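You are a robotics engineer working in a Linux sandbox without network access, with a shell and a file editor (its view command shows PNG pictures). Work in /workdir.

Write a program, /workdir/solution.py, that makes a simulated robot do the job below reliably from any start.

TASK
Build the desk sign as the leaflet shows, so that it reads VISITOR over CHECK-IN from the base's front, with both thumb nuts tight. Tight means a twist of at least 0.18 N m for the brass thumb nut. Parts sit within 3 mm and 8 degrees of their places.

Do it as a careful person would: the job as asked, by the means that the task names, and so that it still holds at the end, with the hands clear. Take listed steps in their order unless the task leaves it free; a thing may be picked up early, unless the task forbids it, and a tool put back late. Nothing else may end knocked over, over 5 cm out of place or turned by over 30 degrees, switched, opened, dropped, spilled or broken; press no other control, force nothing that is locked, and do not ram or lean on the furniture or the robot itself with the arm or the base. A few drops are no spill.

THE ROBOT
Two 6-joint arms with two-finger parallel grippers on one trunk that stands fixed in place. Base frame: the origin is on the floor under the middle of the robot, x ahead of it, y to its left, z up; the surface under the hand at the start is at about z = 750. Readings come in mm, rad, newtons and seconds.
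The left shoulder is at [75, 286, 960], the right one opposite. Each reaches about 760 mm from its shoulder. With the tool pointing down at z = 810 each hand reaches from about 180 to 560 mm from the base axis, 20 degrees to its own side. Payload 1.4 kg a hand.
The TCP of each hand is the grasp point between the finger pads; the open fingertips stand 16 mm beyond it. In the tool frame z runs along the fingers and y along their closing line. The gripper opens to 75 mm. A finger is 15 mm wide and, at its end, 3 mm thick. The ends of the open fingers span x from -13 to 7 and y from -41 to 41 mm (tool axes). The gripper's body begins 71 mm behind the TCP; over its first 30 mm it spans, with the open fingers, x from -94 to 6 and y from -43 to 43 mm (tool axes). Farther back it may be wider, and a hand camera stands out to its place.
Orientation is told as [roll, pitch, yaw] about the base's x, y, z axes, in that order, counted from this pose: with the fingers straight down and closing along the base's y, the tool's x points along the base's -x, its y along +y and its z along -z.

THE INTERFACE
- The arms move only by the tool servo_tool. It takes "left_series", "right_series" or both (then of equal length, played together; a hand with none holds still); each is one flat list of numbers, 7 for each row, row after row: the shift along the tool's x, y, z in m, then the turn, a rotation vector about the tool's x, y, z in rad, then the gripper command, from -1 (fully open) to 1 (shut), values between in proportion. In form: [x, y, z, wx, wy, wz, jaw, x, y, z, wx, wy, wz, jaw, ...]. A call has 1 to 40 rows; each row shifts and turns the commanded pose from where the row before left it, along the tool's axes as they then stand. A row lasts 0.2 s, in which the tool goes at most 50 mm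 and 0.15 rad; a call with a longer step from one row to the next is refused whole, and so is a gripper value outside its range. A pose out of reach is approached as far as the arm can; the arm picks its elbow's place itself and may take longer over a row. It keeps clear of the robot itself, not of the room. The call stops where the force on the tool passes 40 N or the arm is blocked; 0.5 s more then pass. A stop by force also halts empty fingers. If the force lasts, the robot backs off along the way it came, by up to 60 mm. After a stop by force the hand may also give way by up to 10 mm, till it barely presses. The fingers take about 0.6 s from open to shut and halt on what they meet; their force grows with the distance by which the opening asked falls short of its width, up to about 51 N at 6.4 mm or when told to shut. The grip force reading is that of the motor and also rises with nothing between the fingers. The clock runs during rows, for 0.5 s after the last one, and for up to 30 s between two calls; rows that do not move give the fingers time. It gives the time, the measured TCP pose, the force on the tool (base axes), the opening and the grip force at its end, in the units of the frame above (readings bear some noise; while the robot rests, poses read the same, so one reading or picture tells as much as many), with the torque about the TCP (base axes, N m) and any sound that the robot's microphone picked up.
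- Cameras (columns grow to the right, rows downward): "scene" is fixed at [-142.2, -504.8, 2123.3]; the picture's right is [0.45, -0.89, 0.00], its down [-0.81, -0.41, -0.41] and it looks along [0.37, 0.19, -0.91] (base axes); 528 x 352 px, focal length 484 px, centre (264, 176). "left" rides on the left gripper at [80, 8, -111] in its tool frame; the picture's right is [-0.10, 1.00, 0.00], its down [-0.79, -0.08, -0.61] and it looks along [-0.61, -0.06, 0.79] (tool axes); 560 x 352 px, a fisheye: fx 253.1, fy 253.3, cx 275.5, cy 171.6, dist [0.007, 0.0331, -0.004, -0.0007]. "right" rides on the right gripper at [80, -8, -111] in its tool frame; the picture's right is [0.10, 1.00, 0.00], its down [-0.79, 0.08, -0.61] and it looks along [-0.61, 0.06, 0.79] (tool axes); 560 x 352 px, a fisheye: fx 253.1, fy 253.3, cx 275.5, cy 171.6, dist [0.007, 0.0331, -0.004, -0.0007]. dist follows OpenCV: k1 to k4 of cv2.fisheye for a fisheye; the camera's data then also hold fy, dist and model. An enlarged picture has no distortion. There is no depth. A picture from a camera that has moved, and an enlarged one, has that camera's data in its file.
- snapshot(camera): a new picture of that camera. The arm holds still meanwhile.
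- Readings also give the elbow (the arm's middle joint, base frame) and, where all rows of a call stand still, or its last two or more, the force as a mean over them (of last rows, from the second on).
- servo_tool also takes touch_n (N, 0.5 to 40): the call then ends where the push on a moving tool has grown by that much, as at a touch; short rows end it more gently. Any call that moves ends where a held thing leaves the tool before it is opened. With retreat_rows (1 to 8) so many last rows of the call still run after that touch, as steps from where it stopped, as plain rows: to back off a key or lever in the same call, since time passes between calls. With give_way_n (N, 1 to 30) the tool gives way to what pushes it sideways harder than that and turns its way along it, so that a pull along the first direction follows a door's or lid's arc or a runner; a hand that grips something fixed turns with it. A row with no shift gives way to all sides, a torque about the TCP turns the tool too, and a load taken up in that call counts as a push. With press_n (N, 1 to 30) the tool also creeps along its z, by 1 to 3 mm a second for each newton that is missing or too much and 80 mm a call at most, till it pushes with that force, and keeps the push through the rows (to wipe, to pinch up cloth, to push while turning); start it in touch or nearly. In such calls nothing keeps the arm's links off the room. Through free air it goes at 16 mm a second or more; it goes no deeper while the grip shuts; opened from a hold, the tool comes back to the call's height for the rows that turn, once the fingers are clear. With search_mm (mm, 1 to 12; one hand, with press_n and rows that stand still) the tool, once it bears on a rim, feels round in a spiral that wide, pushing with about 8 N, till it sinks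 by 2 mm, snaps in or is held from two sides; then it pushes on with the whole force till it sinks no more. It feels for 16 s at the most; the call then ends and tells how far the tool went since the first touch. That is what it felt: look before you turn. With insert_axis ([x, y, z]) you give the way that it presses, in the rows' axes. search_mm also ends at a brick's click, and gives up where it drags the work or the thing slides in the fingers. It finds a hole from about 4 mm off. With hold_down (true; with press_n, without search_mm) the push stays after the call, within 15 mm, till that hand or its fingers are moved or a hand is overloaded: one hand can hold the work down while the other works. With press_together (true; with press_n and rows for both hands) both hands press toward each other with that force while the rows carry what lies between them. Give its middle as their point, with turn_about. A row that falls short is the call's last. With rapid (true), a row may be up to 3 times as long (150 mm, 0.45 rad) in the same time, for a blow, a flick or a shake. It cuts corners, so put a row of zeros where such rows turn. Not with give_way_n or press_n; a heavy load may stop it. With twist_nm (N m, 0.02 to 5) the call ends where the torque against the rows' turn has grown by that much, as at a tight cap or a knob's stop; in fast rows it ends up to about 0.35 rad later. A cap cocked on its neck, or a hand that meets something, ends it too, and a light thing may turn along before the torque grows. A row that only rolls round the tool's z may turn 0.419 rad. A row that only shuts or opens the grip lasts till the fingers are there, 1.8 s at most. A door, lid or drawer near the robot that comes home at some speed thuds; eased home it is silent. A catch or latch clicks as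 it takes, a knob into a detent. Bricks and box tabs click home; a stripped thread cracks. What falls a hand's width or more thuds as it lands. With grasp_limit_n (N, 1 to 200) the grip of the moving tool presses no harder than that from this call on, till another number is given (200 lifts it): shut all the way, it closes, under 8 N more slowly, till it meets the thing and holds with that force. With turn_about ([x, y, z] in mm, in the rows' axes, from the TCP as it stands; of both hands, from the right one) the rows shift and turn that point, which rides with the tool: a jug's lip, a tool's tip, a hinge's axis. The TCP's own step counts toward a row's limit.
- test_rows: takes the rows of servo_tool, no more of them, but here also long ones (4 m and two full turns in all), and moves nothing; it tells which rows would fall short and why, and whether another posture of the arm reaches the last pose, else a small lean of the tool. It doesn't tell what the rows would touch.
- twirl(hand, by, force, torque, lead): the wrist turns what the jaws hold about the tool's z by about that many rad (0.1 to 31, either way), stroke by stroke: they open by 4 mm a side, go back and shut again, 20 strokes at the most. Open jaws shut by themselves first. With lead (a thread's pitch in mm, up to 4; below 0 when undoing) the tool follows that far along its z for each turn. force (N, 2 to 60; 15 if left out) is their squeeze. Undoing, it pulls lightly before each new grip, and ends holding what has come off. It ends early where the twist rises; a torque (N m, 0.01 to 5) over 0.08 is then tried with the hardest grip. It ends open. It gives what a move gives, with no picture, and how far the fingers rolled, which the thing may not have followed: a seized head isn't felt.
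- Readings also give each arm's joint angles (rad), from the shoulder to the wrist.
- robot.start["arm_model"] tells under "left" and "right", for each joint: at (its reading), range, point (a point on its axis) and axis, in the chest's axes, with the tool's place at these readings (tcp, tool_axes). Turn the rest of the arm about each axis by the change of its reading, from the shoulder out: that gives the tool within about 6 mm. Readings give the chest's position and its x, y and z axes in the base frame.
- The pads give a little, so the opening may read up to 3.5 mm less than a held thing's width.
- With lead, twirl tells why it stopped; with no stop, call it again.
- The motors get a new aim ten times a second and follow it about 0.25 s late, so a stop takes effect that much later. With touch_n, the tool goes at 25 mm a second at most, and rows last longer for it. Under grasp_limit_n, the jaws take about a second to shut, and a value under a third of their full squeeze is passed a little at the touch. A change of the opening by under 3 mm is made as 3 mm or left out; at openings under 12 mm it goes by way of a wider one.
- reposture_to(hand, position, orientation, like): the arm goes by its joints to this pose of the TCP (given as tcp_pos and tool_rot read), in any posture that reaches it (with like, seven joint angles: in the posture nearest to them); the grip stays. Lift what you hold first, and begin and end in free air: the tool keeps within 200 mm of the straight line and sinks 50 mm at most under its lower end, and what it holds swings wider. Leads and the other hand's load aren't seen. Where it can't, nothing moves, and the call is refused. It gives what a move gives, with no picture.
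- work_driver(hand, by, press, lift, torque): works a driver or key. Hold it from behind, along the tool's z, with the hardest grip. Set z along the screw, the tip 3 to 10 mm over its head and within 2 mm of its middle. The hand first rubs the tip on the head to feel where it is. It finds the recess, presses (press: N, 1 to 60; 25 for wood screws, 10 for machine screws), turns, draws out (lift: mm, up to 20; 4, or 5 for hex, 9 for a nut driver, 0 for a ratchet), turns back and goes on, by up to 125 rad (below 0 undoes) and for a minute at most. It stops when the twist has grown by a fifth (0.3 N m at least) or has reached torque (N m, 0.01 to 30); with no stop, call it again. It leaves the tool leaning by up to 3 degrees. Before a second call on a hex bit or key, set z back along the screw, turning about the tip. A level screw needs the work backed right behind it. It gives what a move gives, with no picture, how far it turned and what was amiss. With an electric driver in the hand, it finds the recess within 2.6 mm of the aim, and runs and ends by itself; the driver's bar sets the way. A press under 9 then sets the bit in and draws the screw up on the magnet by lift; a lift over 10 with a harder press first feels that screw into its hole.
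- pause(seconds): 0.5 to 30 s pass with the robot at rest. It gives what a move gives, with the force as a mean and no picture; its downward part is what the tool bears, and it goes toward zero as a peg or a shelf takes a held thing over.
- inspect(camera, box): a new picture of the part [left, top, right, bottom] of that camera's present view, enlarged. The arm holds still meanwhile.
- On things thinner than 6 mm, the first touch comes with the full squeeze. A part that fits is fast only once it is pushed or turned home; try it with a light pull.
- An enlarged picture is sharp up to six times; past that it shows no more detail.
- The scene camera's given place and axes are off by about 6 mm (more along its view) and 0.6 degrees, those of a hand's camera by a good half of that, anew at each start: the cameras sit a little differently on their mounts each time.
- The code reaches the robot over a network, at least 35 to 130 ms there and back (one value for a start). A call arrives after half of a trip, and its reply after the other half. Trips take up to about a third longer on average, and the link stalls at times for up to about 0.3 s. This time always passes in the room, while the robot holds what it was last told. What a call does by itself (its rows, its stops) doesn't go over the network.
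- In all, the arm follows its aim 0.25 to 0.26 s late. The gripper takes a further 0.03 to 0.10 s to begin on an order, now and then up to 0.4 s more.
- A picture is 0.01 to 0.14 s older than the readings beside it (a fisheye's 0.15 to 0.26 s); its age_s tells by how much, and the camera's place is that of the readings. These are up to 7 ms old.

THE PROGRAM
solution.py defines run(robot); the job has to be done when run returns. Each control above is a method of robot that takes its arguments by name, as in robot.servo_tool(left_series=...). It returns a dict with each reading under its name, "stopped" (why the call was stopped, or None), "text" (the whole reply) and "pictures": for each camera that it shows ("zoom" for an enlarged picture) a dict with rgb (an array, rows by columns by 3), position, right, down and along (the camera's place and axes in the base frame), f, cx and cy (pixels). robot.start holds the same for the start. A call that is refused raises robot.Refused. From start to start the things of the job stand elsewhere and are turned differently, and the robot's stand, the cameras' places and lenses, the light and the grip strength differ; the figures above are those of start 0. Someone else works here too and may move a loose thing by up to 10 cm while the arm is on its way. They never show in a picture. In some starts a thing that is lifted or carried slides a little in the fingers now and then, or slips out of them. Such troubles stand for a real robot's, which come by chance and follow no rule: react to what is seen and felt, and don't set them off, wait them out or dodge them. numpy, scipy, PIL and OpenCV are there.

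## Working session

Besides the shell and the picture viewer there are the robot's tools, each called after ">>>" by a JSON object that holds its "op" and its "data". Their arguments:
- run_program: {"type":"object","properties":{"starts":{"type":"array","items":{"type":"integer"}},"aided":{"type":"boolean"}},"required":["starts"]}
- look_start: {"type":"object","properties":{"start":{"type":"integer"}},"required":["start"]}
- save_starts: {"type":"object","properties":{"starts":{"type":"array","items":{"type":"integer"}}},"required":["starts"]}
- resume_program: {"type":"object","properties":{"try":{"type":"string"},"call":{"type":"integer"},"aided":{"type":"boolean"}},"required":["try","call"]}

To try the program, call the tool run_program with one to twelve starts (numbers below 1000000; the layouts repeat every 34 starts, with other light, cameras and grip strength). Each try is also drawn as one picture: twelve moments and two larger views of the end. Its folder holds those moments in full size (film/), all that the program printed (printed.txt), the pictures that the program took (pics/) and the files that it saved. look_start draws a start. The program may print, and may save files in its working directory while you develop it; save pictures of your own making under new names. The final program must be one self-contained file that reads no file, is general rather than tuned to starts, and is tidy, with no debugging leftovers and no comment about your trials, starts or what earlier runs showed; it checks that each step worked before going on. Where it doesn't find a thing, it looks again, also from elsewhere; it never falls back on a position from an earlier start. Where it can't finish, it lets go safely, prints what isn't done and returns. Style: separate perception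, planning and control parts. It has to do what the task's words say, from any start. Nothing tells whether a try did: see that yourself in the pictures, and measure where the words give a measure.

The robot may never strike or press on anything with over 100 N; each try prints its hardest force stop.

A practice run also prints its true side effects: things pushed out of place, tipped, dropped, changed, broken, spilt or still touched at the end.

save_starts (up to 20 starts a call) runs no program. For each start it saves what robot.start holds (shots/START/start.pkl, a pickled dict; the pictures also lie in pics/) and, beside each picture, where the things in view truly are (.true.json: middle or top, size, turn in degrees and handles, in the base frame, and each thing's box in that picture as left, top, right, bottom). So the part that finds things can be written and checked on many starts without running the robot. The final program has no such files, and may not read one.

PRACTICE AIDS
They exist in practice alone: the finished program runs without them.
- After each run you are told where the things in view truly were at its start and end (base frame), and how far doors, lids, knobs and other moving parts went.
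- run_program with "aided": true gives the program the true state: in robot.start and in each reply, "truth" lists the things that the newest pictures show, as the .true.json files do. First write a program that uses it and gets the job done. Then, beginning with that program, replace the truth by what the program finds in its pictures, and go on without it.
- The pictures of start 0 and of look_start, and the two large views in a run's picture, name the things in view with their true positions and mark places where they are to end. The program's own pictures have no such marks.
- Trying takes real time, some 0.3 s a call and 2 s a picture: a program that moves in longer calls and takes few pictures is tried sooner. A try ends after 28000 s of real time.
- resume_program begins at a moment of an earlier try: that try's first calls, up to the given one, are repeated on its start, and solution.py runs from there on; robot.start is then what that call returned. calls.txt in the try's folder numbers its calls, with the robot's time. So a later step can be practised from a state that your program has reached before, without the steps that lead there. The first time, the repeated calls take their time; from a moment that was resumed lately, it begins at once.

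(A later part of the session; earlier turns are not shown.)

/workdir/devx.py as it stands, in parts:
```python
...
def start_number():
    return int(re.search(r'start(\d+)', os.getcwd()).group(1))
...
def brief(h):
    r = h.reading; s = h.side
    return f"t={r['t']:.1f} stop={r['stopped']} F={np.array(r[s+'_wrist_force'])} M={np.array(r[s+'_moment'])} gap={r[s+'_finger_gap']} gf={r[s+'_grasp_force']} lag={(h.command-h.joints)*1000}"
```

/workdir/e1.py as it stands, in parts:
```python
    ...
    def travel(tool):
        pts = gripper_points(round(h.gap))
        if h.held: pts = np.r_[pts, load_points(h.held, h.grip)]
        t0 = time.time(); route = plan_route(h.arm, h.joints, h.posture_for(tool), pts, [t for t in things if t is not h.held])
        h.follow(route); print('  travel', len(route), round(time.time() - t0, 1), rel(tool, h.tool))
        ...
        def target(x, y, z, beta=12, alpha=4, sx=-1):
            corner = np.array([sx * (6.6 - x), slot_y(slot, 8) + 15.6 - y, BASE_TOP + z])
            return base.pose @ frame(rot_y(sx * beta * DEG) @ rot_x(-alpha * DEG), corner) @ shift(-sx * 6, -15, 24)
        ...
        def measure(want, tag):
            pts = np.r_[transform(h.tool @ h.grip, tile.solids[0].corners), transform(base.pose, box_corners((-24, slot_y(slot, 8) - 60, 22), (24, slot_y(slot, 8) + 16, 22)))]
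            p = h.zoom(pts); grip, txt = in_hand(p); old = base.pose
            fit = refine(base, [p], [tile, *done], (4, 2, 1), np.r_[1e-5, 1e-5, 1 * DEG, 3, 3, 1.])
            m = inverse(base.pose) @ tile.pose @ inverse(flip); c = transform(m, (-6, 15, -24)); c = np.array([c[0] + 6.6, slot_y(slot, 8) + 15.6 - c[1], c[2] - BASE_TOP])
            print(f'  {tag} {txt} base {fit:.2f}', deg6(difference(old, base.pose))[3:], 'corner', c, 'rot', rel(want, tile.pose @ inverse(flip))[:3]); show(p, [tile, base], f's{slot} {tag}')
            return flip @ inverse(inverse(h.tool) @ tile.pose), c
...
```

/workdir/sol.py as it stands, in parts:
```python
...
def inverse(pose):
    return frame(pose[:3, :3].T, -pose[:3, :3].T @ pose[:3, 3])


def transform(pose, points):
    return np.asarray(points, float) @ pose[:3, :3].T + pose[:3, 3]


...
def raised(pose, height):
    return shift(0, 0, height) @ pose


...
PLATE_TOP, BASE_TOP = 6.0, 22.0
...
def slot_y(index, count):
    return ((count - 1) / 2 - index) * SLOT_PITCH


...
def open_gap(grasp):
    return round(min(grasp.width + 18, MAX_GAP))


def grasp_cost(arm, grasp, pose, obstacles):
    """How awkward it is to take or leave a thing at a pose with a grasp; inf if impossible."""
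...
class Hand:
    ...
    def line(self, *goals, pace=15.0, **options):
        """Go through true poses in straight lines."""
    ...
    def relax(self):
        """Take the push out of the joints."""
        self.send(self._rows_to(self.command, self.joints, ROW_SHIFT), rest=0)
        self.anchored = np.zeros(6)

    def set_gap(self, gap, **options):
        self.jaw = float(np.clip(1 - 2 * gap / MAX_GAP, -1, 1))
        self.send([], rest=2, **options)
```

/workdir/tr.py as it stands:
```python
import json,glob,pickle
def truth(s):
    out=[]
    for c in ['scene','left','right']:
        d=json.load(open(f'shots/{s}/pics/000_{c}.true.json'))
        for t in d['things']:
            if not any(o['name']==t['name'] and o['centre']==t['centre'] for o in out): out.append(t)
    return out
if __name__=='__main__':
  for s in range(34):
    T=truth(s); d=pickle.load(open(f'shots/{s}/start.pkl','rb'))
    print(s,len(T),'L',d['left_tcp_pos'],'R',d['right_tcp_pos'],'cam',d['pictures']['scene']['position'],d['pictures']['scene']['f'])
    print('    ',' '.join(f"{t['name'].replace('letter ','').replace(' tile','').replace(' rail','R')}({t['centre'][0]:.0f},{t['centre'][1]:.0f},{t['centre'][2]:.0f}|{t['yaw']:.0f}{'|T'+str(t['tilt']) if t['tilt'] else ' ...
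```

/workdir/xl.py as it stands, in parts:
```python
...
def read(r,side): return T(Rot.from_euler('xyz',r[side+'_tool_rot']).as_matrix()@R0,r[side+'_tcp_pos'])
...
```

```bash
cd /workdir; cat src/70_plan.py src/80_hand.py; cat devx.py views.py build.py
```

```text
# ======================================================================================
# Planning: free space and routes
# ======================================================================================

APPROACH, LIFT = 70.0, 35.0
TIGHT, ROOMY = 2.0, 16.0
CARRY_POSTURE = np.array([0.0, 0.1, 1.6, np.pi - 1.7, 0.0, 0.0])


def surface_points(solid, step):
    """Points on the faces of a solid that is a box, or two rectangles joined by planes."""
    corners = solid.corners.reshape(2, 2, 2, 3)
    shares = [np.linspace(0, 1, int(np.abs(np.diff(corners, axis=k)).max() / step) + 2) for k in range(3)]
    weights = [np.c_[1 - share, share] for share in shares]
    points = np.einsum("ia,jb,kc,abcx->ijkx", *weights, corners)
    outer = np.ones(points.shape[:3], bool)
    outer[1:-1, 1:-1, 1:-1] = False
    return points[outer]


@functools.lru_cache(maxsize=None)
def gripper_points(gap):
    """Points on the fingers, the body, the wrist and the camera, in the tool's frame."""
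    *fingers, body, wrist = gripper_solids(gap)
    camera = Solid.box((7, -30, -150), (110, 30, -96))
    rings = [circle(32, z, 12, (-44, 0)) for z in range(-200, -101, 25)]
    return np.concatenate([*(surface_points(finger, 7.0) for finger in fingers),
                           surface_points(body, 13.0), surface_points(camera, 13.0), *rings])


def load_points(thing, grip):
    """Points on a held thing, in the tool's frame."""
    points = [s.corners if len(s.corners) > 8 else surface_points(s, 9.0) for s in thing.solids]
    return transform(grip, np.concatenate(points))


def clearance(points, obstacles):
    """The least distance from the points to the desk and the obstacles, up to 40 mm."""
    low, high = points.min(0), points.max(0)
    room = min(40.0, low[2] - DESK)
    for thing in obstacles:
        reach = thing.radius + max(room, 0)
        if np.linalg.norm(np.clip(thing.place, low, high) - thing.place) < reach:
            near = ((points - thing.place)**2).sum(1) < reach**2
            if near.any():
                room = min(room, thing.distance(points[near]).min())
    return room


def link_clearance(arm, joints, obstacles):
    skeleton = arm.skeleton(joints)
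    points = np.r_[np.linspace(skeleton[1], skeleton[2], 6), skeleton[3:]]
    return min([t.distance(points).min() - 50 for t in obstacles if t.radius > 200], default=40.0)


def backed(tool, distance):
    return tool @ shift(0, 0, -distance)


def leg_clearance(arm, start, end, points, obstacles, needed):
    """Whether the straight way between two postures keeps the needed distance from all."""
    count = int(np.abs((end - start) * [500, 500, 450, 300, 250, 200]).max() / 12) + 2
    for joints in np.linspace(start, end, count)[np.argsort(np.arange(count) * 0.618 % 1)]:
        if (clearance(transform(arm.true_tool(joints), points), obstacles) < needed
                or link_clearance(arm, joints, obstacles) < 0):
            return False
    return True


def escapes(arm, joints, points, obstacles):
    """Ways up from a posture into roomy space, as (cost, postures)."""
    tool = arm.true_tool(joints)
    needed = min(clearance(transform(tool, points), obstacles) - 1.5, ROOMY)
    inward = -unit(np.r_[(tool[:3, 3] - arm.foot)[:2], 0])
    ways = []
    for lean in (0.0, 0.7, -0.4):
        way = [joints]
        for height in (0, 20, 45, 75, 110, 150, 190):
            step = arm.joints_for(shift(*(height * (UP + lean * inward))) @ tool) if height else joints
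            if step is None or not leg_clearance(arm, way[-1], step, points, obstacles, needed):
                break
            way = [joints, step] if height else way
            if clearance(transform(arm.true_tool(step), points), obstacles) > ROOMY:
                ways.append((height * (1 + abs(lean)), way))
    for cost, way in list(ways):
        high = CARRY_POSTURE.copy()
        high[[0, 5]] = way[-1][[0, 5]]
        ways.append((cost + 400, [*way, high]))
    return ways


def plan_route(arm, start, goal, points, obstacles):
    """The lowest clear route between two postures, as a list of postures; None if none."""
    pairs = itertools.product(escapes(arm, start, points, obstacles), escapes(arm, goal, points, obstacles))
    known = {}
    for (_, up), (_, down) in sorted(pairs, key=lambda pair: pair[0][0] + pair[1][0]):
        legs = [(up[-1], down[-1]), *(way[-2:] for way in (up, down) if way[-1][1] == CARRY_POSTURE[1])]
        for leg in legs:
            key = np.array(leg).tobytes()
            if key not in known:
                known[key] = leg_clearance(arm, *leg, points, obstacles, ROOMY)
            if not known[key]:
                break
        else:
            return [*up[1:], *down[::-1]]
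    return None


# ======================================================================================
# Planning: grasps
# ======================================================================================

Grasp = namedtuple("Grasp", "tool width cost")


def grasp_frame(closing, approach, point):
    return frame(np.c_[np.cross(closing, approach), closing, approach], point)


def tile_grasps():
    """Grasps across each pair of faces, from all around, deep and shallow."""
    grasps = []
    for axis, flip, angle in itertools.product(range(3), (1, -1), np.arange(0, 360, 10) * DEG):
        closing = flip * np.eye(3)[axis]
        approach = np.roll([0, np.cos(angle), np.sin(angle)], axis)
        rim = (TILE / 2 / np.maximum(np.abs(approach), 1e-9)).min()
        for bite, cost in ((24, 0.0), (17, 0.5), (10, 1.5)):
            if bite < 1.5 * rim + 2:
                tool = grasp_frame(closing, approach, (bite - 16 - rim) * approach)
                grasps.append(Grasp(tool, TILE[axis], cost + 0.5 * axis))
    return grasps


def open_gap(grasp):
    return round(min(grasp.width + 18, MAX_GAP))


def grasp_cost(arm, grasp, pose, obstacles):
    """How awkward it is to take or leave a thing at a pose with a grasp; inf if impossible."""
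    tool = pose @ grasp.tool
    if tool[2, 2] > -0.55:
        return np.inf
    room = 40.0
    for way in (tool, backed(tool, APPROACH), raised(tool, LIFT)):
        joints = arm.joints_for(way, margin=0.06)
        if joints is None or link_clearance(arm, joints, obstacles) < 5:
            return np.inf
        room = min(room, joint_room(joints))
    gap = open_gap(grasp)
    opened, closed = gripper_points(gap), gripper_points(round(grasp.width))
    checks = [(tool, closed), *((backed(tool, d), opened) for d in (0, 12, 30, 50, APPROACH)),
              (raised(tool, 15), closed), (raised(tool, LIFT), closed)]
    clear = 40.0
    for way, points in checks:
        clear = min(clear, clearance(transform(way, points), obstacles))
        if clear < TIGHT:
            return np.inf
    return grasp.cost + 3 * (1 + tool[2, 2]) + 6 / clear + 0.1 / room


# ======================================================================================
# Control: one hand
# ======================================================================================

HALF_BAND = np.array([0.004, 0.015, 0.015, 0.010, 0.012, 0.011])
LEVERS = np.array([400.0, 400.0, 350.0, 240.0, 170.0, 60.0])
ROW_SHIFT, ROW_TURN, MAX_ROWS = 45.0, 0.14, 40


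class Hand:
    """Moves one arm. Its joints stop short of their command by a friction band, so each
    command is sent that far beyond its goal; the bands are learned on the way."""

    def __init__(self, robot, side):
        self.robot, self.side = robot, side
        self.reading = robot.start
        read = self.read_pose()
        self.arm = Arm(side, inverse(read) @ camera_pose(robot.start["pictures"][side]))
        self.command = self.joints
        self.band, self.anchored = HALF_BAND.copy(), np.zeros(6)
        self.jaw, self.white = -1.0, np.zeros(3, np.float32)
        self.lens = Picture(robot.start["pictures"][side], self.arm, self.command, self.gap, self.white)
        self.held, self.grip = None, None

    def read_pose(self):
        axes = Rotation.from_euler("xyz", self.reading[self.side + "_tool_rot"]).as_matrix()
        return frame(axes @ FINGERS_DOWN, self.reading[self.side + "_tcp_pos"])

    @property
    def joints(self):
        return self.arm.backward(self.read_pose())

    @property
    def preload(self):
        return np.clip((self.command - self.joints) / 0.003, -1, 1)

    @property
    def tool(self):
        return self.arm.true_tool(self.joints, self.preload)

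    @property
    def gap(self):
        return self.reading[self.side + "_finger_gap"]

    def look(self):
        data = self.robot.snapshot(camera=self.side)["pictures"][self.side]
        return Picture(data, self.arm, self.command, self.gap, self.white)

    def zoom(self, points, least=60.0):
        """An enlarged picture that holds these points."""
        pixels = self.lens.seen_from(self.joints).project(points)
        size = np.array(self.lens.rgb.shape[1::-1])
        half = np.clip(np.ptp(pixels, axis=0).max() / 2 + 8, least / 2, size[1] / 2)
        middle = np.clip((pixels.min(0) + pixels.max(0)) / 2, half, size - half)
        box = np.r_[middle - half, middle + half].round().tolist()
        data = self.robot.inspect(camera=self.side, box=box)["pictures"]["zoom"]
        return Picture(data, self.arm, self.command, self.gap, self.white)

    def send(self, commands, rest=1, **options):
        """Play one row for each joint command; gives why the call was stopped, or None."""
        poses = [self.arm.forward(joints) for joints in [self.command, *commands]]
        steps = [inverse(a) @ b for a, b in zip(poses, poses[1:])] + [np.eye(4)] * rest
        rows = np.array([[*(step[:3, 3] / 1000), *rotation_vector(step), self.jaw] for step in steps])
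        for first in range(0, len(rows), MAX_ROWS):
            series = {self.side + "_series": rows[first:first + MAX_ROWS].ravel().tolist()}
            self.reading = self.robot.servo_tool(**series, **options)
            stopped = self.reading["stopped"] or ("short" in self.reading["text"] and "fell short")
            if stopped or "press_n" in options:
                self.command, self.anchored = self.joints, np.zeros(6)
                return stopped
        self.command = commands[-1] if len(commands) else self.command
        return None

    def _rows_to(self, start, end, pace):
        """Commands from one to another in steps that a row can make."""
        for count in itertools.count(1):
            commands = np.linspace(start, end, count + 1)
            poses = [self.arm.forward(joints) for joints in commands]
            steps = np.array([difference(a, b) for a, b in zip(poses, poses[1:])])
            turn, move = np.linalg.norm(steps.reshape(-1, 2, 3), axis=2).max(0)
            if turn < ROW_TURN and move < pace:
                return list(commands[1:])

    def follow(self, postures, pace=ROW_SHIFT, dwell=1, rest=2, free=True, least=0.2, **options):
        """Go through these postures, in a straight line of the joints from each to the next.

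        In free air the joints come to rest a band short of the command; that tells where
        the command is, and how wide the bands are."""
        commands, here = [self.command], self.joints
        lead, run = self.command - here, np.zeros(6)
        for posture in postures:
            step = posture - here
            moving = np.abs(step) * LEVERS > np.where(step * lead >= self.band * np.abs(step) / 2, 0, least)
            posture = np.where(moving, posture, here)
            turned = np.where(moving, np.sign(step) * self.band, lead)
            if np.abs(turned - lead).max() > 0.004:
                commands += self._rows_to(commands[-1], here + turned, ROW_SHIFT)
            commands += self._rows_to(here + turned, posture + turned, pace)
            commands += commands[-1:] * dwell
            run = np.where(moving & (run * step < 0), 0, run) + posture - here
            here, lead = posture, turned
        before = self.joints
        stopped = self.send(commands[1:], max(rest - dwell, 0), **options)
        if free and not stopped:
            way = np.sign(lead)
            slid = (np.abs(run) > 0.015) | ((self.joints - before) * way * LEVERS > 0.4)
            short = (self.command - self.joints) * way - self.band
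            self.band = self.band + 0.15 * np.clip(short, -0.01, 0.01) * (self.anchored == -way)
            self.anchored = np.where(slid, way, 0)
            strain = np.clip(self.command - self.joints, -self.band, self.band)
            self.command = self.joints + np.where(slid, way * self.band, strain)
        return stopped

    def posture_for(self, tool):
        """The joints for a true pose, with the backlash of the way there."""
        joints = self.arm.joints_for(tool, self.preload, 0.0)
        if joints is None:
            raise Trouble("a pose is out of reach")
        moving = np.abs(joints - self.joints) > 0.001
        preload = np.where(moving, np.sign(joints - self.joints), self.preload)
        better = self.arm.joints_for(tool, preload, 0.0)
        return joints if better is None else better

    def line(self, *goals, pace=15.0, **options):
        """Go through true poses in straight lines."""
        postures = []
        for start, goal in zip([self.tool, *goals], goals):
            twist = difference(start, goal)
            count = int(max(np.linalg.norm(twist[3:]) / 14, np.linalg.norm(twist[:3]) / 0.1)) + 1
            postures += [self.posture_for(nudged(start, twist * (k + 1) / count)) for k in range(count)]
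        return self.follow(postures, pace, dwell=0, **options)

    def trim(self, goal, within=1.0, tries=3):
        """Bring the tool to a true pose near by; gives the error left."""
        for attempt in range(tries + 1):
            twist = difference(self.tool, goal)
            error = max(np.linalg.norm(twist[3:]), 60 * np.linalg.norm(twist[:3]))
            if error < within or attempt == tries:
                return error
            posture = self.posture_for(goal)
            miss = np.abs(posture - self.joints) * LEVERS
            self.follow([np.where(miss > min(0.5 * within, 0.5 * miss.max()), posture, self.joints)], dwell=0)

    def relax(self):
        """Take the push out of the joints."""
        self.send(self._rows_to(self.command, self.joints, ROW_SHIFT), rest=0)
        self.anchored = np.zeros(6)

    def set_gap(self, gap, **options):
        self.jaw = float(np.clip(1 - 2 * gap / MAX_GAP, -1, 1))
        self.send([], rest=2, **options)
# ---- dev helpers (appended to the sources for experiments)
import pickle, sys, os, re, time
np.set_printoptions(precision=2, suppress=True, linewidth=200, legacy="1.25")
class _U(pickle.Unpickler):
    def find_class(self, m, n):
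        return globals()[n] if m in ('sol', 'solution', '__main__', __name__) and n in globals() else super().find_class(m, n)
def start_number():
    return int(re.search(r'start(\d+)', os.getcwd()).group(1))
def load_cal(hands):
    C = _U(open(f'/workdir/cal/cal{start_number()}.pkl', 'rb')).load()
    for k, h in hands.items():
        h.arm.errors = C['arms'][k].errors; h.white = C['pics'][k][0].white
    return C
def deg6(t): return np.r_[t[:3] / DEG, t[3:]]
def rel(a, b):
    m = inverse(a) @ b; return deg6(np.r_[rotation_vector(m), m[:3, 3]])
_n = [0]
def show(p, things, tag='', reach=1.5, others=()):
    k = 2 if p.distortion is not None else 1
    im = cv2.resize((255 * (p.rgb[..., ::-1] / 255.)**.75).astype('u1'), None, fx=k, fy=k, interpolation=cv2.INTER_CUBIC)
    for t in things:
        e = t.outline(transform(inverse(t.pose), p.eye))
        for uv in p.project(transform(t.pose, e.points)):
            if np.abs(uv).max() < 2000: cv2.circle(im, tuple(int(round(v * 16)) for v in (uv + .5) * k - .5), 12, (0, 255, 0), -1, cv2.LINE_AA, 4)
    cv2.putText(im, tag, (5, 15), 0, .5, (0, 255, 255)); _n[0] += 1
    cv2.imwrite(f'dbg_{_n[0]:03d}.png', im)
def brief(h):
    r = h.reading; s = h.side
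    return f"t={r['t']:.1f} stop={r['stopped']} F={np.array(r[s+'_wrist_force'])} M={np.array(r[s+'_moment'])} gap={r[s+'_finger_gap']} gf={r[s+'_grasp_force']} lag={(h.command-h.joints)*1000}"
RIGHT=[(290,-230,985,0,0,0),(250,-60,975,30,-8,0),(400,-120,975,-60,0,15),(430,-330,965,-105,0,0),(260,-380,985,-100,10,0),(400,-500,965,-115,0,10),(220,-560,975,-50,-5,0),(260,-660,975,35,0,0),(470,-540,975,65,5,-12),(250,-440,960,75,-10,0),(430,-300,950,95,0,0),(330,-140,945,100,-20,0),(250,-230,985,115,10,-15)]
LEFT=[(440,220,975,95,0,-10),(270,160,985,75,0,0),(380,40,975,40,0,-12),(290,30,985,-15,0,-10),(260,130,960,-80,0,0),(450,130,960,-90,-15,10),(460,330,975,-95,10,0),(260,400,975,-85,0,0),(240,330,985,-20,0,0)]
import glob,sys
def source(dev=False):
    fs=sorted(glob.glob('/workdir/src/*.py'))
    return ''.join(open(f).read() for f in fs).rstrip()+'\n'
if __name__=='__main__':
    open('/workdir/sol.py','w').write(source())
    if len(sys.argv)>1:
        extra=open(sys.argv[1]).read() if sys.argv[1]!='final' else ''
        open('/workdir/solution.py','w').write(source()+('\n\n'+extra if extra else ''))
```

```bash
cd /workdir; cat e1.py; cat t1.py; cat off.py
```

```text
exec(open('/workdir/devx.py').read())
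def run(robot):
    H = {k: Hand(robot, k) for k in ('left', 'right')}; C = load_cal(H); h = H['right']
    base = C['base']; things = [base, *C['rails'], *C['tiles'], *C['nuts'], *C['trays'], C['leaflet'], C['stand']]
    H['left'].follow([H['left'].arm.backward(tool_down((200, 520, 985), 55 * DEG))])
    G = tile_grasps(); done = []; rng = np.random.default_rng(1); stats = []
    def travel(tool):
        pts = gripper_points(round(h.gap))
        if h.held: pts = np.r_[pts, load_points(h.held, h.grip)]
        t0 = time.time(); route = plan_route(h.arm, h.joints, h.posture_for(tool), pts, [t for t in things if t is not h.held])
        h.follow(route); print('  travel', len(route), round(time.time() - t0, 1), rel(tool, h.tool))
    for slot in (1, 2, 6):
        # pose of the tile whose low corner is at (x, y, z) from the slot's corner; x, y toward the middle
        def target(x, y, z, beta=12, alpha=4, sx=-1):
            corner = np.array([sx * (6.6 - x), slot_y(slot, 8) + 15.6 - y, BASE_TOP + z])
            return base.pose @ frame(rot_y(sx * beta * DEG) @ rot_x(-alpha * DEG), corner) @ shift(-sx * 6, -15, 24)
        goal = target(.6, .6, -7); best = (np.inf,)
        for flip in (np.eye(4), frame(rot_z(np.pi))):
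            gs = [(g, grasp_cost(h.arm, g, goal @ flip, things)) for g in G if g.width == 12 and (goal @ flip @ g.tool)[1, 0] < 0]
            for t in C['tiles']:
                if t in done or t.place[1] > base.place[1] - 200: continue
                for g, c in gs:
                    if np.isfinite(c): best = min(best, (c + grasp_cost(h.arm, g, t.pose, [x for x in things if x is not t]), t, g, flip), key=lambda b: b[0])
        c, tile, g, flip = best; others = [x for x in things if x is not tile]
        print('SLOT', slot, c, tile.place, 'tilt', np.arccos(-g.tool[2, 2]) / DEG, g.tool[:3, 3])
        h.jaw = 1 - 2 * open_gap(g) / 75
        travel(backed(tile.pose @ g.tool, APPROACH))
        p = h.look(); old = tile.pose
        fit = refine(tile, [p], others, (6, 3, 2), np.r_[LEVEL[:5], .5]); print('  look', fit, deg6(difference(old, tile.pose)))
        h.line(tile.pose @ g.tool); print('  down', rel(tile.pose @ g.tool, h.tool))
        print('  trim', h.trim(tile.pose @ g.tool, 1.2), rel(tile.pose @ g.tool, h.tool))
        h.set_gap(0)
        grip = inverse(h.tool) @ tile.pose; nominal = inverse(g.tool)
        d = rel(nominal, grip); h.held = tile; tile.held = True; h.grip = nominal @ twist_frame(np.r_[d[0] * DEG, 0, 0, 0, d[4], d[5]])
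        h.line(raised(h.tool, LIFT))
        def in_hand(p, s=1.0):
            tile.pose = p.tool @ h.grip
            fit = refine(tile, [p], [], (3, 2, 1), spread_along(p.tool, np.r_[.5 * DEG, 1 * DEG * s, .5 * DEG, s, .5, s]))
            new = inverse(p.tool) @ tile.pose; return new, f'hand {fit:.2f} {rel(nominal, new)}'
        tile.pose = h.tool @ h.grip; p = h.zoom(transform(tile.pose, tile.solids[0].corners)); h.grip, txt = in_hand(p); print(' ', txt); show(p, [tile], 'hand')
        travel(target(11, 7, 50) @ flip @ inverse(h.grip))
        def measure(want, tag):
            pts = np.r_[transform(h.tool @ h.grip, tile.solids[0].corners), transform(base.pose, box_corners((-24, slot_y(slot, 8) - 60, 22), (24, slot_y(slot, 8) + 16, 22)))]
            p = h.zoom(pts); grip, txt = in_hand(p); old = base.pose
            fit = refine(base, [p], [tile, *done], (4, 2, 1), np.r_[1e-5, 1e-5, 1 * DEG, 3, 3, 1.])
            m = inverse(base.pose) @ tile.pose @ inverse(flip); c = transform(m, (-6, 15, -24)); c = np.array([c[0] + 6.6, slot_y(slot, 8) + 15.6 - c[1], c[2] - BASE_TOP])
            print(f'  {tag} {txt} base {fit:.2f}', deg6(difference(old, base.pose))[3:], 'corner', c, 'rot', rel(want, tile.pose @ inverse(flip))[:3]); show(p, [tile, base], f's{slot} {tag}')
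            return flip @ inverse(inverse(h.tool) @ tile.pose), c
        back, c = measure(target(11, 7, 50), 'high')
        for trial in range(6):
            at = lambda *a: target(*a) @ back
            h.line(at(11, 7.5, 7), pace=10); h.line(at(6.5, 5.7, 2.7), pace=3)
            back, c0 = measure(target(4, 4.5, 5), 'low ')
            h.line(at(2.6, 2.1, 0), at(-2, -2.5, -3), pace=1.5, free=False, least=0.7)
            print('   mid', brief(h)); _, c1 = measure(target(0, 0, -7), 'mid ')
            h.line(at(-1.5, -2, -6, 6, 3), at(-.5, -1, -10, 3, 2), pace=4, free=False)
            print('   fin', brief(h)); _, c2 = measure(target(0, 0, -7, 0, 0), 'end '); stats.append(np.r_[slot, c0, c1, c2])
            h.relax()
            if trial < 5: h.line(raised(h.tool, 18), pace=6); h.line(at(11, 7.5, 20))
        h.set_gap(open_gap(g)); h.held = None; tile.held = False; tile.pose = target(.6, .6, -7, 0, 0); done.append(tile)
        h.line(backed(h.tool, APPROACH)); print('  band', h.band * 1000)
        p = h.look(); show(p, [base, *done], 'after')
    np.savetxt('stats.txt', stats, '%5.1f'); print(' ' * 3000)
from off import *
def calib(s,v=True):
    arms,pics,zoom=survey(s); t=time.time(); allp=pics['right']+pics['left']; T=[]
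    def tick(): T.append(round(time.time()-t-sum(T),1))
    C={k:calibrate_arm(arms[k],pics[k]) for k in ('right','left')}; B={k:c[1] for k,c in C.items()}; F=[c[0] for c in C.values()]; tick()
    if None in B.values(): print(s,'no base',B); return
    base=B['right']; move_arm(arms['left'],pics['left'],base.pose@inverse(B['left'].pose))
    trays=find_trays(allp); tick(); leaf=find_leaflet(allp,base); tick(); oth=trays+[leaf]*(leaf is not None)
    rails=find_rails(allp,base); tick(); tiles=find_loose(Tile,allp,[base]+oth+rails); tick()
    things=[base]+rails+tiles
    for reach in (3,2):
        S=sight_all(allp,things,reach,oth)
        adjust(F+S,{q:resting(q) for q in things},list(arms.values()))
    tick(); nuts=find_loose(Nut,allp,things+oth); tick()
    st=Stand(np.eye(4)); sf=refine(st,allp,[],(20,10,5,3),ON_LEVEL,1500)
    ag=lambda q:round(agreement([x for x in S if x.thing is q]),2)
    rel=lambda q:(lambda M:(round(M[0,3]),round(M[1,3]),round(heading(M[:3,0])/DEG)))(inverse(base.pose)@q.pose)
    # compare with the truth after a rigid alignment
    tr=[x for x in truth(s) if 'tile' in x['name']]; X=np.array([x['centre'] for x in tr]); Y=np.array([q.place for q in tiles]); j=np.linalg.norm(X[:,None]-Y,axis=2).argmin(1)
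    ok=np.linalg.norm(X-Y[j],axis=1)<30; a=X[ok,0]+1j*X[ok,1]; b=Y[j[ok],0]+1j*Y[j[ok],1]; r=((a-a.mean())*(b-b.mean()).conj()).sum(); r/=abs(r)
    e=abs((b-b.mean())*r-(a-a.mean())); ez=Y[j[ok],2]-X[ok,2]
    print(s,'base',[round(b.fit,2) for b in B.values()],ag(base),'rails',[(int(r.slotted),ag(r),round(r.place[2])) for r in rails],len(tiles),np.sort([ag(q) for q in tiles])[:2],'miss',(~ok).sum(),'err',e.max().round(1),abs(ez).max().round(1),'tilt',[round(np.arccos(abs(q.pose[2,2]))/DEG) for q in tiles if abs(q.pose[2,2])<.998],
      'nuts',[(round(n.fit,2),round(n.place[2]),round(np.arccos(min(1,n.pose[2,2]))/DEG)) for n in nuts],[rel(q) for q in oth],round(sf,2),flush=True)
    if v:
        print(T)
        for q in tiles: print(q.place,q.pose[2,:3],round(q.fit,2),ag(q))
    return dict(arms=arms,pics=pics,base=base,rails=rails,tiles=tiles,nuts=nuts,trays=trays,leaflet=leaf,stand=st)
if __name__=='__main__':
    for s in map(int,sys.argv[1:]):
        r=calib(s,len(sys.argv)==2)
        if r:
            for p in r['pics']['left']+r['pics']['right']: p.masks={}
            pickle.dump(r,open(f'/tmp/cal{s}.pkl','wb'))
"""offline helpers"""
import sys,os,time,pickle; sys.path.insert(0,'/workdir')
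os.environ['OMP_NUM_THREADS']='1'; os.environ['OPENBLAS_NUM_THREADS']='1'
if not os.environ.get('NB'): os.system('python /workdir/build.py')
from sol import *
import sol, xl, sv
from mont import mont
from tr import truth
np.set_printoptions(precision=2,suppress=True,linewidth=200,legacy="1.25")
def survey(s):
    d=sv.load(s); arms={}; pics={'left':[],'right':[]}; zoom={}
    for p in d['pics']:
        side=p['side']
        if side not in arms: arms[side]=Arm(side,inverse(xl.read(p['reading'],side))@camera_pose(p))
        q=Picture(p,arms[side],arms[side].backward(p['cmd']),75.,np.zeros(3,'f4')); q.tag=p['tag']
        if p['tag']=='fingers': zoom[side]=q
        else: pics[side].append(q)
    for side in pics:
        w=balance_white(pics[side])
        for q in pics[side]+[zoom[side]]: q.white=w
    return arms,pics,zoom
def ortho(pics,z,x=(100,750),y=(-800,450),step=2.,far=450):
    X,Y=np.meshgrid(np.arange(x[1],x[0],-step),np.arange(y[1],y[0],-step),indexing='ij'); P=np.stack([X,Y,np.full_like(X,z)],-1)
    acc=np.zeros(X.shape+(3,)); W=np.zeros(X.shape)+1e-12
    for p in pics:
        seen,_=p.shows('blue',P); dist=np.linalg.norm(P-p.eye,axis=-1); w=seen*(dist<far)*(300/dist)**4
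        acc+=w[...,None]*sample(p.rgb,p.project(P)); W+=w
    return np.clip(acc/W[...,None]*1.3,0,255).astype('u1')[...,::-1].copy()
def draw(p,sightings,scale=2,gam=.75):
    im=cv2.resize((255*(p.rgb[...,::-1]/255.)**gam).astype('u1'),None,fx=scale,fy=scale,interpolation=cv2.INTER_CUBIC)
    for s in sightings:
        if s.picture is p and len(s.points):
            e=misfit(s)[0]
            for uv,k in zip(p.project(transform(s.thing.pose,s.points)),e):
                cv2.circle(im,tuple(int(round(v*16)) for v in (uv+.5)*scale-.5),14,(0,255,0) if abs(k)<2.5 else (0,0,255),-1,cv2.LINE_AA,4)
    return im
```

View /workdir/start0/pics/000_scene.png

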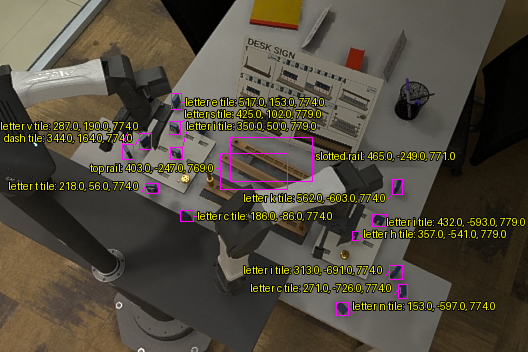

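```bash
cd /workdir; ls runs | tail -20; ls runs/011_start*/ | head -40; cat mont.py; cat runs/011_start*/stats.txt
```

```text
007_start7
007_start8
007_start9
008_start12
008_start13
008_start14
008_start15
008_start16
008_start17
008_start18
008_start19
008_start20
008_start21
008_start22
009_start0
010_start0
010_start5
011_start0
011_start5
012_start5
runs/011_start0/:
calls.txt
dbg_001.png
dbg_002.png
dbg_003.png
dbg_004.png
dbg_005.png
dbg_006.png
dbg_007.png
dbg_008.png
dbg_009.png
dbg_010.png
dbg_011.png
dbg_012.png
dbg_013.png
dbg_014.png
dbg_015.png
dbg_016.png
dbg_017.png
dbg_018.png
dbg_019.png
dbg_020.png
dbg_021.png
dbg_022.png
dbg_023.png
dbg_024.png
dbg_025.png
dbg_026.png
dbg_027.png
dbg_028.png
dbg_029.png
dbg_030.png
dbg_031.png
dbg_032.png
dbg_033.png
dbg_034.png
dbg_035.png
dbg_036.png
dbg_037.png
dbg_038.png
import sys,cv2,numpy as np
def mont(files,out,cols=2,scale=1.0):
    ims=[cv2.imread(f) if isinstance(f,str) else f for f in files]
    if scale!=1: ims=[cv2.resize(i,None,fx=scale,fy=scale,interpolation=cv2.INTER_CUBIC) for i in ims]
    h=max(i.shape[0] for i in ims); w=max(i.shape[1] for i in ims)
    rows=(len(ims)+cols-1)//cols
    M=np.zeros((rows*h,cols*w,3),np.uint8)
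    for k,i in enumerate(ims):
        M[k//cols*h:k//cols*h+i.shape[0],k%cols*w:k%cols*w+i.shape[1]]=i
    cv2.imwrite(out,M)
if __name__=='__main__':
    mont(sys.argv[4:],sys.argv[1],int(sys.argv[2]),float(sys.argv[3]))
  1.0   6.7   5.6   2.6   0.5  -0.4  -2.4   0.2  -0.4  -2.1
  1.0   7.3   6.2   1.8   1.3  -0.6  -1.4   2.2  -1.1  -1.0
  1.0   8.7   7.7   1.5   0.1  -1.1  -1.6   0.4  -0.5  -2.2
  1.0   6.4   4.7   2.6   0.6  -0.5  -2.9   0.4   0.3  -7.8
  1.0   7.6   5.8   2.8   0.3  -0.5  -2.6   0.4   0.4  -7.9
  1.0   7.4   5.7   2.0   0.0  -1.8  -1.1   2.8  -4.9  -0.7
  2.0   7.4   5.5   2.6   0.9  -0.9  -1.3   0.5  -0.4  -7.2
  2.0   8.7   6.9   3.4   1.8  -0.5  -1.3   0.4  -1.4  -5.2
  2.0   7.6   7.1   2.1   0.3  -0.3  -2.2   0.4  -1.4  -5.0
  2.0   6.5   6.2   1.8   0.3  -0.4  -2.0   0.5  -1.2  -5.3
  2.0   7.3   6.3   2.0   0.7  -0.6  -3.1   0.4  -1.5  -5.3
  2.0   7.1   6.6   3.7   0.5  -0.7  -1.4   0.4  -1.4  -5.3
  6.0   7.7   6.0   0.9  -0.9  -1.6  -1.6   0.9  -2.6  -1.6
  6.0   6.8   8.2   4.1   1.0  -3.4  -2.4   0.8  -3.6  -1.5
  6.0   7.0   7.3   2.1  -0.5  -1.8  -3.0  -0.7  -2.7  -1.0
  6.0   7.3   7.1   3.3   0.1  -1.3  -3.0   3.6  -1.2  -1.5
  6.0   5.7   6.3   2.4  -0.3  -1.2  -3.2   3.4  -0.4  -2.0
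  6.0   7.0   4.8   1.0  -0.5  -0.6  -3.1   3.7  -0.9  -1.6
  1.0   8.6   5.3   4.5   0.4  -0.2  -0.4   0.6  -0.1  -0.8
  1.0   8.0   6.3   2.9   1.3   0.4  -2.5   1.6  -0.1  -7.3
  1.0   8.2   5.6   2.6   1.3  -1.5  -0.2   4.1  -4.9  -0.0
  1.0   8.0   5.9   2.7   1.3   0.5  -2.8   1.4   0.1  -7.2
  1.0   8.2   5.9   2.9   1.2  -0.2  -0.9   1.2   0.4  -7.1
  1.0   6.0   6.2   2.2   1.5  -1.1  -0.4   1.8   0.1  -0.7
  2.0   6.5   5.5   2.4   1.2   0.5  -3.2   1.2   0.5  -7.2
  2.0   6.9   6.0   1.7   2.9   1.8  -2.4   3.2  -0.4  -0.7
  2.0   7.2   7.8   1.4   1.4   0.4  -3.3   1.2   1.1  -6.9
  2.0   7.0   7.1   1.2   1.6  -0.3  -1.1   1.7   0.4  -1.2
  2.0   7.4   5.4   1.6   0.9   0.5  -1.9   1.2   0.5  -7.1
  2.0   9.0   7.3   2.9   1.0   0.5  -2.4   1.1   1.0  -7.0
  6.0   7.9   7.1   1.9  -0.4  -1.1  -1.0   0.8  -1.8  -7.6
  6.0   6.1   6.2   2.4  -1.6  -2.7  -0.6   2.8  -5.8  -1.4
  6.0   8.4   8.5   2.1  -0.6  -1.6  -0.9  -1.0  -1.7  -1.2
  6.0   7.1   5.3   0.8  -0.3  -0.9  -0.8   0.7  -1.5  -6.7
  6.0   6.2   7.8   3.9   1.2  -0.2  -2.4   0.8  -2.3  -6.9
  6.0   7.5   6.1   3.1  -0.1  -2.1  -0.8  -0.3  -2.5  -1.1
```

```bash
cd /workdir; python - <<'E'
s=open('e1.py').read()
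s=s.replace("def target(x, y, z, beta=12, alpha=4, sx=-1):","SX = -1 if start_number() == 0 else 1\n        def target(x, y, z, beta=24, alpha=8, sx=SX):")
s=s.replace("goal = target(.6, .6, -7); best","goal = target(3, 3, -3); goal2 = target(.6, .6, -7, 0, 0); best")
s=s.replace("gs = [(g, grasp_cost(h.arm, g, goal @ flip, things)) for g in G","gs = [(g, grasp_cost(h.arm, g, goal @ flip, things) + grasp_cost(h.arm, g, goal2 @ flip, things)) for g in G")
s=s.replace("c = transform(m, (-6, 15, -24)); c = np.array([c[0] + 6.6,","c = transform(m, (6 * SX, 15, -24)); c = np.array([6.6 - SX * c[0],")
a=s.index("        back, c = measure(target(11, 7, 50), 'high')"); b=s.index("        h.set_gap(open_gap(g)); h.held = None")
s=s[:a]+'''        back, c = measure(target(4, 7, 50), 'high')
        def felt():
            c = transform(inverse(base.pose) @ h.tool @ inverse(back), (6 * SX, 15, -24)); return np.array([6.6 - SX * c[0], slot_y(slot, 8) + 15.6 - c[1], c[2] - BASE_TOP])
        for trial in range(5):
            at = lambda *a: target(*a) @ back
            h.line(at(4, 5, 12), pace=10); h.line(at(4, 5, 4), pace=3)
            back, c0 = measure(target(4, 4.5, 5), 'low ')
            h.line(at(3.5, 4, -2.5), pace=2, free=False, least=0.7); f1 = felt()
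            h.line(at(-1, -1.7, -3.4), pace=2, free=False, least=0.7); f2 = felt()
            print('   mid', brief(h)); _, c1 = measure(target(0, 0, -7), 'mid ')
            h.line(at(-1, -1.7, -7, 12, 4), at(0, -1, -9.5, 2, 1), pace=4, free=False); f3 = felt()
            print('   fin', brief(h)); _, c2 = measure(target(0, 0, -7, 0, 0), 'end '); stats.append(np.r_[slot, c0, f1, f2, c1, f3, c2])
            h.relax()
            if trial < 4: h.line(raised(h.tool, 18), pace=6); h.line(at(4, 5, 20))
'''+s[b:]
s=s.replace("travel(target(11, 7, 50) @ flip","travel(target(4, 7, 50) @ flip")
s=s.replace("np.savetxt('stats.txt', stats, '%5.1f')","np.savetxt('stats.txt', stats, '%d' + ' |%4.1f %4.1f %4.1f' * 6)")
open('e1.py','w').write(s)
E
python build.py e1.py
```

```text
(no output)
```

>>> {"op": "run_program", "data": {"starts": [0,5]}}

```text
start 0: the program ran to its end; ended at 311 s after 201 calls; force stops 0; side effects: none; picture: runs/013_start0/film.png
truly, at the start (base frame, mm): slotted rail middle [465.0, -249.0, 771.0], turned -92.0 degrees; top rail middle [403.0, -247.0, 769.0], turned -92.0 degrees; letter c tile middle [186.0, -86.0, 774.0], turned 82.0 degrees; letter h tile middle [357.0, -541.0, 779.0], turned -90.0 degrees; letter e tile middle [517.0, 153.0, 774.0], turned -179.0 degrees; letter c tile middle [271.0, -726.0, 774.0], turned -159.0 degrees; letter k tile middle [562.0, -603.0, 774.0], turned -175.0 degrees; dash tile middle [344.0, 164.0, 774.0], turned 169.0 degrees; letter i tile middle [350.0, 50.0, 779.0], turned -90.0 degrees; letter n tile middle [153.0, -597.0, 774.0], turned 66.0 degrees; letter v tile middle [287.0, 190.0, 774.0], turned -121.0 degrees; letter i tile middle [432.0, -593.0, 779.0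], turned -90.0 degrees; letter s tile middle [425.0, 102.0, 779.0], turned -90.0 degrees; letter i tile middle [313.0, -691.0, 774.0], turned 169.0 degrees; letter t tile middle [218.0, 56.0, 774.0], turned -65.0 degrees; letter o tile middle [506.0, -478.0, 774.0], turned -56.0 degrees
truly, at the end (base frame, mm): slotted rail middle [465.0, -249.0, 771.0], turned -92.0 degrees; top rail middle [403.0, -247.0, 769.0], turned -92.0 degrees; letter c tile middle [186.0, -86.0, 774.0], turned 82.0 degrees; letter h tile middle [357.0, -541.0, 779.0], turned -90.0 degrees; letter e tile middle [517.0, 153.0, 774.0], turned -179.0 degrees; letter c tile middle [271.0, -726.0, 774.0], turned -159.0 degrees; letter k tile middle [562.0, -603.0, 774.0], turned -175.0 degrees; dash tile middle [344.0, 164.0, 774.0], turned 169.0 degrees; letter i tile middle [350.0, 50.0, 779.0], turned -90.0 degrees; letter n tile middle [225.0, -331.0, 756.0], turned -86.0 degrees; letter v tile middle [287.0, 190.0, 774.0], turned -121.0 degrees; letter i tile middle [319.0, -199.0, 796.0], turned 89.0 degrees; letter s tile middle [425.0, 102.0, 779.0], turned -90.0 degrees; letter i tile middle [313.0, -691.0, 774.0], turned 169.0 degrees; letter t tile middle [218.0, 56.0, 774.0], turned -65.0 degrees; letter o tile middle [318.0, -164.0, 796.0], turned 88.0 degrees

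start 5: the program crashed; ended at 208 s after 133 calls; force stops 0; side effects: none; picture: runs/013_start5/film.png
truly, at the start (base frame, mm): slotted rail middle [516.0, -150.0, 771.0], turned -90.0 degrees; top rail middle [454.0, -150.0, 769.0], turned -90.0 degrees; letter c tile middle [244.0, 169.0, 774.0], turned -66.0 degrees; letter h tile middle [400.0, -449.0, 779.0], turned -93.0 degrees; letter e tile middle [584.0, 92.0, 774.0], turned 25.0 degrees; letter c tile middle [243.0, -409.0, 774.0], turned -49.0 degrees; letter k tile middle [516.0, -410.0, 774.0], turned -56.0 degrees; dash tile middle [217.0, 88.0, 774.0], turned 69.0 degrees; letter i tile middle [400.0, 150.0, 779.0], turned -90.0 degrees; letter n tile middle [267.0, -95.0, 774.0], turned -80.0 degrees; letter v tile middle [356.0, 311.0, 774.0], turned -171.0 degrees; letter i tile middle [472.0, -504.0, 779.0], turned -93.0 degrees; letter s tile middle [475.0, 202.0, 779.0], turned -90.0 degrees; letter i tile middle [239.0, -220.0, 774.0], turned -13.0 degrees; letter t tile middle [256.0, 23.0, 774.0], turned -75.0 degrees; letter o tile middle [532.0, -356.0, 774.0], turned 85.0 degrees
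truly, at the end (base frame, mm): slotted rail middle [516.0, -150.0, 771.0], turned -90.0 degrees; top rail middle [454.0, -150.0, 769.0], turned -90.0 degrees; letter c tile middle [244.0, 169.0, 774.0], turned -66.0 degrees; letter h tile middle [423.0, -109.0, 769.0], turned 90.0 degrees; letter e tile middle [584.0, 92.0, 774.0], turned 25.0 degrees; letter c tile middle [243.0, -409.0, 774.0], turned -49.0 degrees; letter k tile middle [516.0, -410.0, 774.0], turned -56.0 degrees; dash tile middle [217.0, 88.0, 774.0], turned 69.0 degrees; letter i tile middle [400.0, 150.0, 779.0], turned -90.0 degrees; letter n tile middle [267.0, -95.0, 774.0], turned -80.0 degrees; letter v tile middle [356.0, 311.0, 774.0], turned -171.0 degrees; letter i tile middle [361.0, -65.0, 789.0], turned 91.0 degrees; letter s tile middle [475.0, 202.0, 779.0], turned -90.0 degrees; letter i tile middle [239.0, -220.0, 774.0], turned -13.0 degrees; letter t tile middle [256.0, 23.0, 774.0], turned -75.0 degrees; letter o tile middle [532.0, -356.0, 774.0], turned 85.0 degrees
0.73  1.8   0.19]
  low  hand 0.85 [-1.66  0.89 -0.25 -0.62  0.89 -0.73] base 0.91 [-1.28 -1.68 -1.12] corner [3.78 3.47 4.18] rot [ 0.05  0.24 -0.04]
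   mid t=170.0 stop=None F=[-7.1 -4.   0.7] M=[ 0.15 -0.06  0.05] gap=11.9 gf=56.0 lag=[  9.07  33.28 -23.75   9.63  -9.45   5.44]
  mid  hand 0.87 [-1.67  0.59  0.   -0.74  1.16 -0.84] base 0.93 [-0.17  1.5   0.5 ] corner [-1.55  2.33 -0.32] rot [-0.08 -0.3  -0.31]
   fin t=173.2 stop=None F=[ 3.7 -1.2  4.6] M=[-0.08  0.1   0.05] gap=11.9 gf=55.4 lag=[ 11.37  13.45  17.12 -53.41  -8.88  -1.86]
  end  hand 0.87 [-1.56  0.73 -0.   -0.69  1.31 -0.88] base 0.94 [1.12 0.37 0.63] corner [ 4.91  3.84 -0.2 ] rot [-1.26  2.59 -0.94]
  low  hand 0.94 [-1.67  0.81 -0.03 -0.71  0.88 -0.74] base 0.90 [-0.8  -1.94 -0.62] corner [0.69 1.82 7.52] rot [ 0.24 -0.45  0.18]
   mid t=185.7 stop=None F=[-7.2 -3.2  0.6] M=[ 0.12 -0.06  0.04] gap=11.9 gf=55.8 lag=[  8.93  30.51 -22.54   4.54 -13.35   5.98]
  mid  hand 0.90 [-1.64  0.58 -0.04 -0.71  0.84 -0.73] base 0.94 [0.04 1.75 0.29] corner [-0.13  2.64 -0.5 ] rot [ 0.11  0.15 -0.56]
   fin t=188.5 stop=None F=[ 3.  -2.3  5.2] M=[-0.13  0.13  0.04] gap=11.9 gf=56.2 lag=[ 16.1    2.04  31.72 -76.98 -21.03  -0.49]
  end  hand 0.84 [-1.63  0.79 -0.08 -0.66  1.01 -0.77] base 0.93 [1.35 0.18 0.02] corner [ 6.27  4.37 -0.12] rot [-1.17  3.91 -1.36]
  low  hand 0.90 [-1.69  0.92 -0.3  -0.65  0.98 -0.77] base 0.88 [-1.62 -1.84 -0.24] corner [2.95 3.87 3.87] rot [-0.04  0.46 -0.19]
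   mid t=200.7 stop=None F=[-6.9 -2.8 -0.5] M=[-0.01 -0.07  0.05] gap=11.9 gf=56.3 lag=[  8.64  32.99 -29.    10.6    6.7   10.27]
  mid  hand 0.94 [-1.65  0.46 -0.01 -0.74  0.84 -0.73] base 0.95 [ 0.42  1.08 -0.02] corner [ 0.68  1.23 -1.17] rot [ 0.24 -0.21  0.02]
   fin t=203.5 stop=None F=[ 3.3 -0.4  5.1] M=[-0.13  0.12  0.06] gap=11.9 gf=56.1 lag=[ 11.36   7.02  18.82 -46.25 -22.99  -0.63]
  end  hand 0.81 [-1.62  0.89  0.01 -0.66  0.82 -0.71] base 0.96 [0.93 0.51 0.55] corner [ 3.91  1.3  -0.15] rot [-0.53  2.81 -0.68]
  band [ 3.65 21.76 16.48 11.57 12.36  9.97]
Traceback (most recent call last):
  File "solution.py", line 1536, in run
    c, tile, g, flip = best; others = [x for x in things if x is not tile]
    ^^^^^^^^^^^^^^^^
ValueError: not enough values to unpack (expected 4, got 1)
```

```bash
cd /workdir; cat runs/013_start*/stats.txt; grep -h SLOT runs/013*/printed.txt
```

```text
1 | 3.5  3.9  4.1 | 5.2  4.5 -2.8 | 2.5 -1.6 -1.2 | 2.9 -1.5 -1.1 |10.2 -4.8 -0.6 |10.0 -4.2 -0.3
1 | 3.6  3.4  2.9 | 4.2  5.5 -2.4 | 1.4  0.6 -3.1 | 1.6  1.2 -3.3 |10.2  0.7 -1.0 | 9.6 -0.8 -0.3
1 | 5.0  4.5  3.1 | 3.0  4.0 -2.2 | 1.2  0.6 -2.8 | 1.2  0.8 -2.9 |10.0  0.5 -1.3 | 9.1 -0.8 -0.6
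1 | 4.9  3.3  4.2 | 4.0  4.2 -3.0 | 1.3  0.0 -3.1 | 1.6  0.2 -3.2 | 7.9  0.3 -0.7 | 6.6 -0.7 -0.4
1 | 5.3  5.4  3.4 | 4.2  3.6 -2.0 | 0.8  0.1 -2.8 | 1.3  0.1 -2.9 | 8.9 -1.3 -1.1 | 8.2 -1.6 -0.6
2 | 4.2  3.8  3.7 | 3.8  5.5 -2.5 | 1.1 -0.1 -1.6 | 1.3  0.2 -1.7 |12.1 -0.2 -1.4 |11.8 -0.2 -0.9
2 | 3.8  3.7  3.4 | 2.0  3.8 -2.9 | 0.2 -0.2 -2.2 | 0.3 -0.4 -1.6 | 9.8 -1.0 -1.6 | 9.2 -0.9 -1.0
2 | 4.0  5.0  4.4 | 3.9  4.4 -3.0 | 0.9 -0.0 -2.6 | 1.5 -0.0 -3.1 |10.2  0.1 -0.8 | 9.3 -0.9 -1.2
2 | 4.3  5.0  3.6 | 3.5  4.5 -3.0 | 1.3  0.3 -3.9 | 2.1  0.3 -4.1 | 5.0  0.4 -0.7 | 3.5 -1.4 -1.0
2 | 5.8  5.0  2.4 | 3.4  3.9 -2.7 | 0.9 -0.1 -2.8 | 1.2 -0.3 -2.8 | 9.3  1.1 -1.3 | 8.7  0.0 -1.1
6 | 5.4  4.1  3.7 | 3.9  4.7 -2.9 | 0.4 -1.9 -3.2 | 0.1 -2.5 -2.8 | 7.7 -1.1 -3.9 | 7.0 -1.3 -3.5
6 | 3.7  4.2  4.2 | 3.3  4.2 -1.8 |-0.5 -1.3 -2.5 |-0.3 -0.6 -3.8 | 7.1 -0.8 -3.0 | 6.9  0.1 -3.8
6 | 7.6  5.0  4.3 | 4.2  3.9 -2.9 | 0.8 -2.6 -3.4 | 0.5 -3.4 -2.3 | 8.1 -0.6 -4.2 | 7.8 -1.5 -3.3
6 | 4.4  4.1  4.9 | 3.9  3.4 -2.2 | 0.6 -1.4 -3.4 | 0.4 -1.7 -3.6 | 8.8 -1.4 -3.9 | 8.5 -1.2 -3.9
6 | 3.9  5.0  4.1 | 3.9  2.1 -1.7 |-0.2 -2.4 -2.6 |-0.3 -1.9 -2.5 | 8.0 -1.8 -3.4 | 7.2 -2.1 -3.3
SLOT 1 2.853998830712555 [ 504.42 -490.69  774.  ] tilt 30.00000000000003 [-0.    9.86 17.07]
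SLOT 2 3.642613246270647 [ 427.43 -605.    778.36] tilt 30.000000000000004 [-0.   -9.86 17.07]
SLOT 6 2.2962509567630267 [ 146.08 -602.98  774.  ] tilt 10.000000000000012 [-0.    2.84 16.12]
SLOT 1 3.4002128336742365 [ 470.84 -510.63  778.77] tilt 30.000000000000004 [-0.   -9.86 17.07]
SLOT 2 4.1821410048594 [ 398.69 -454.05  779.06] tilt 30.000000000000004 [-0.   -9.86 17.07]
```

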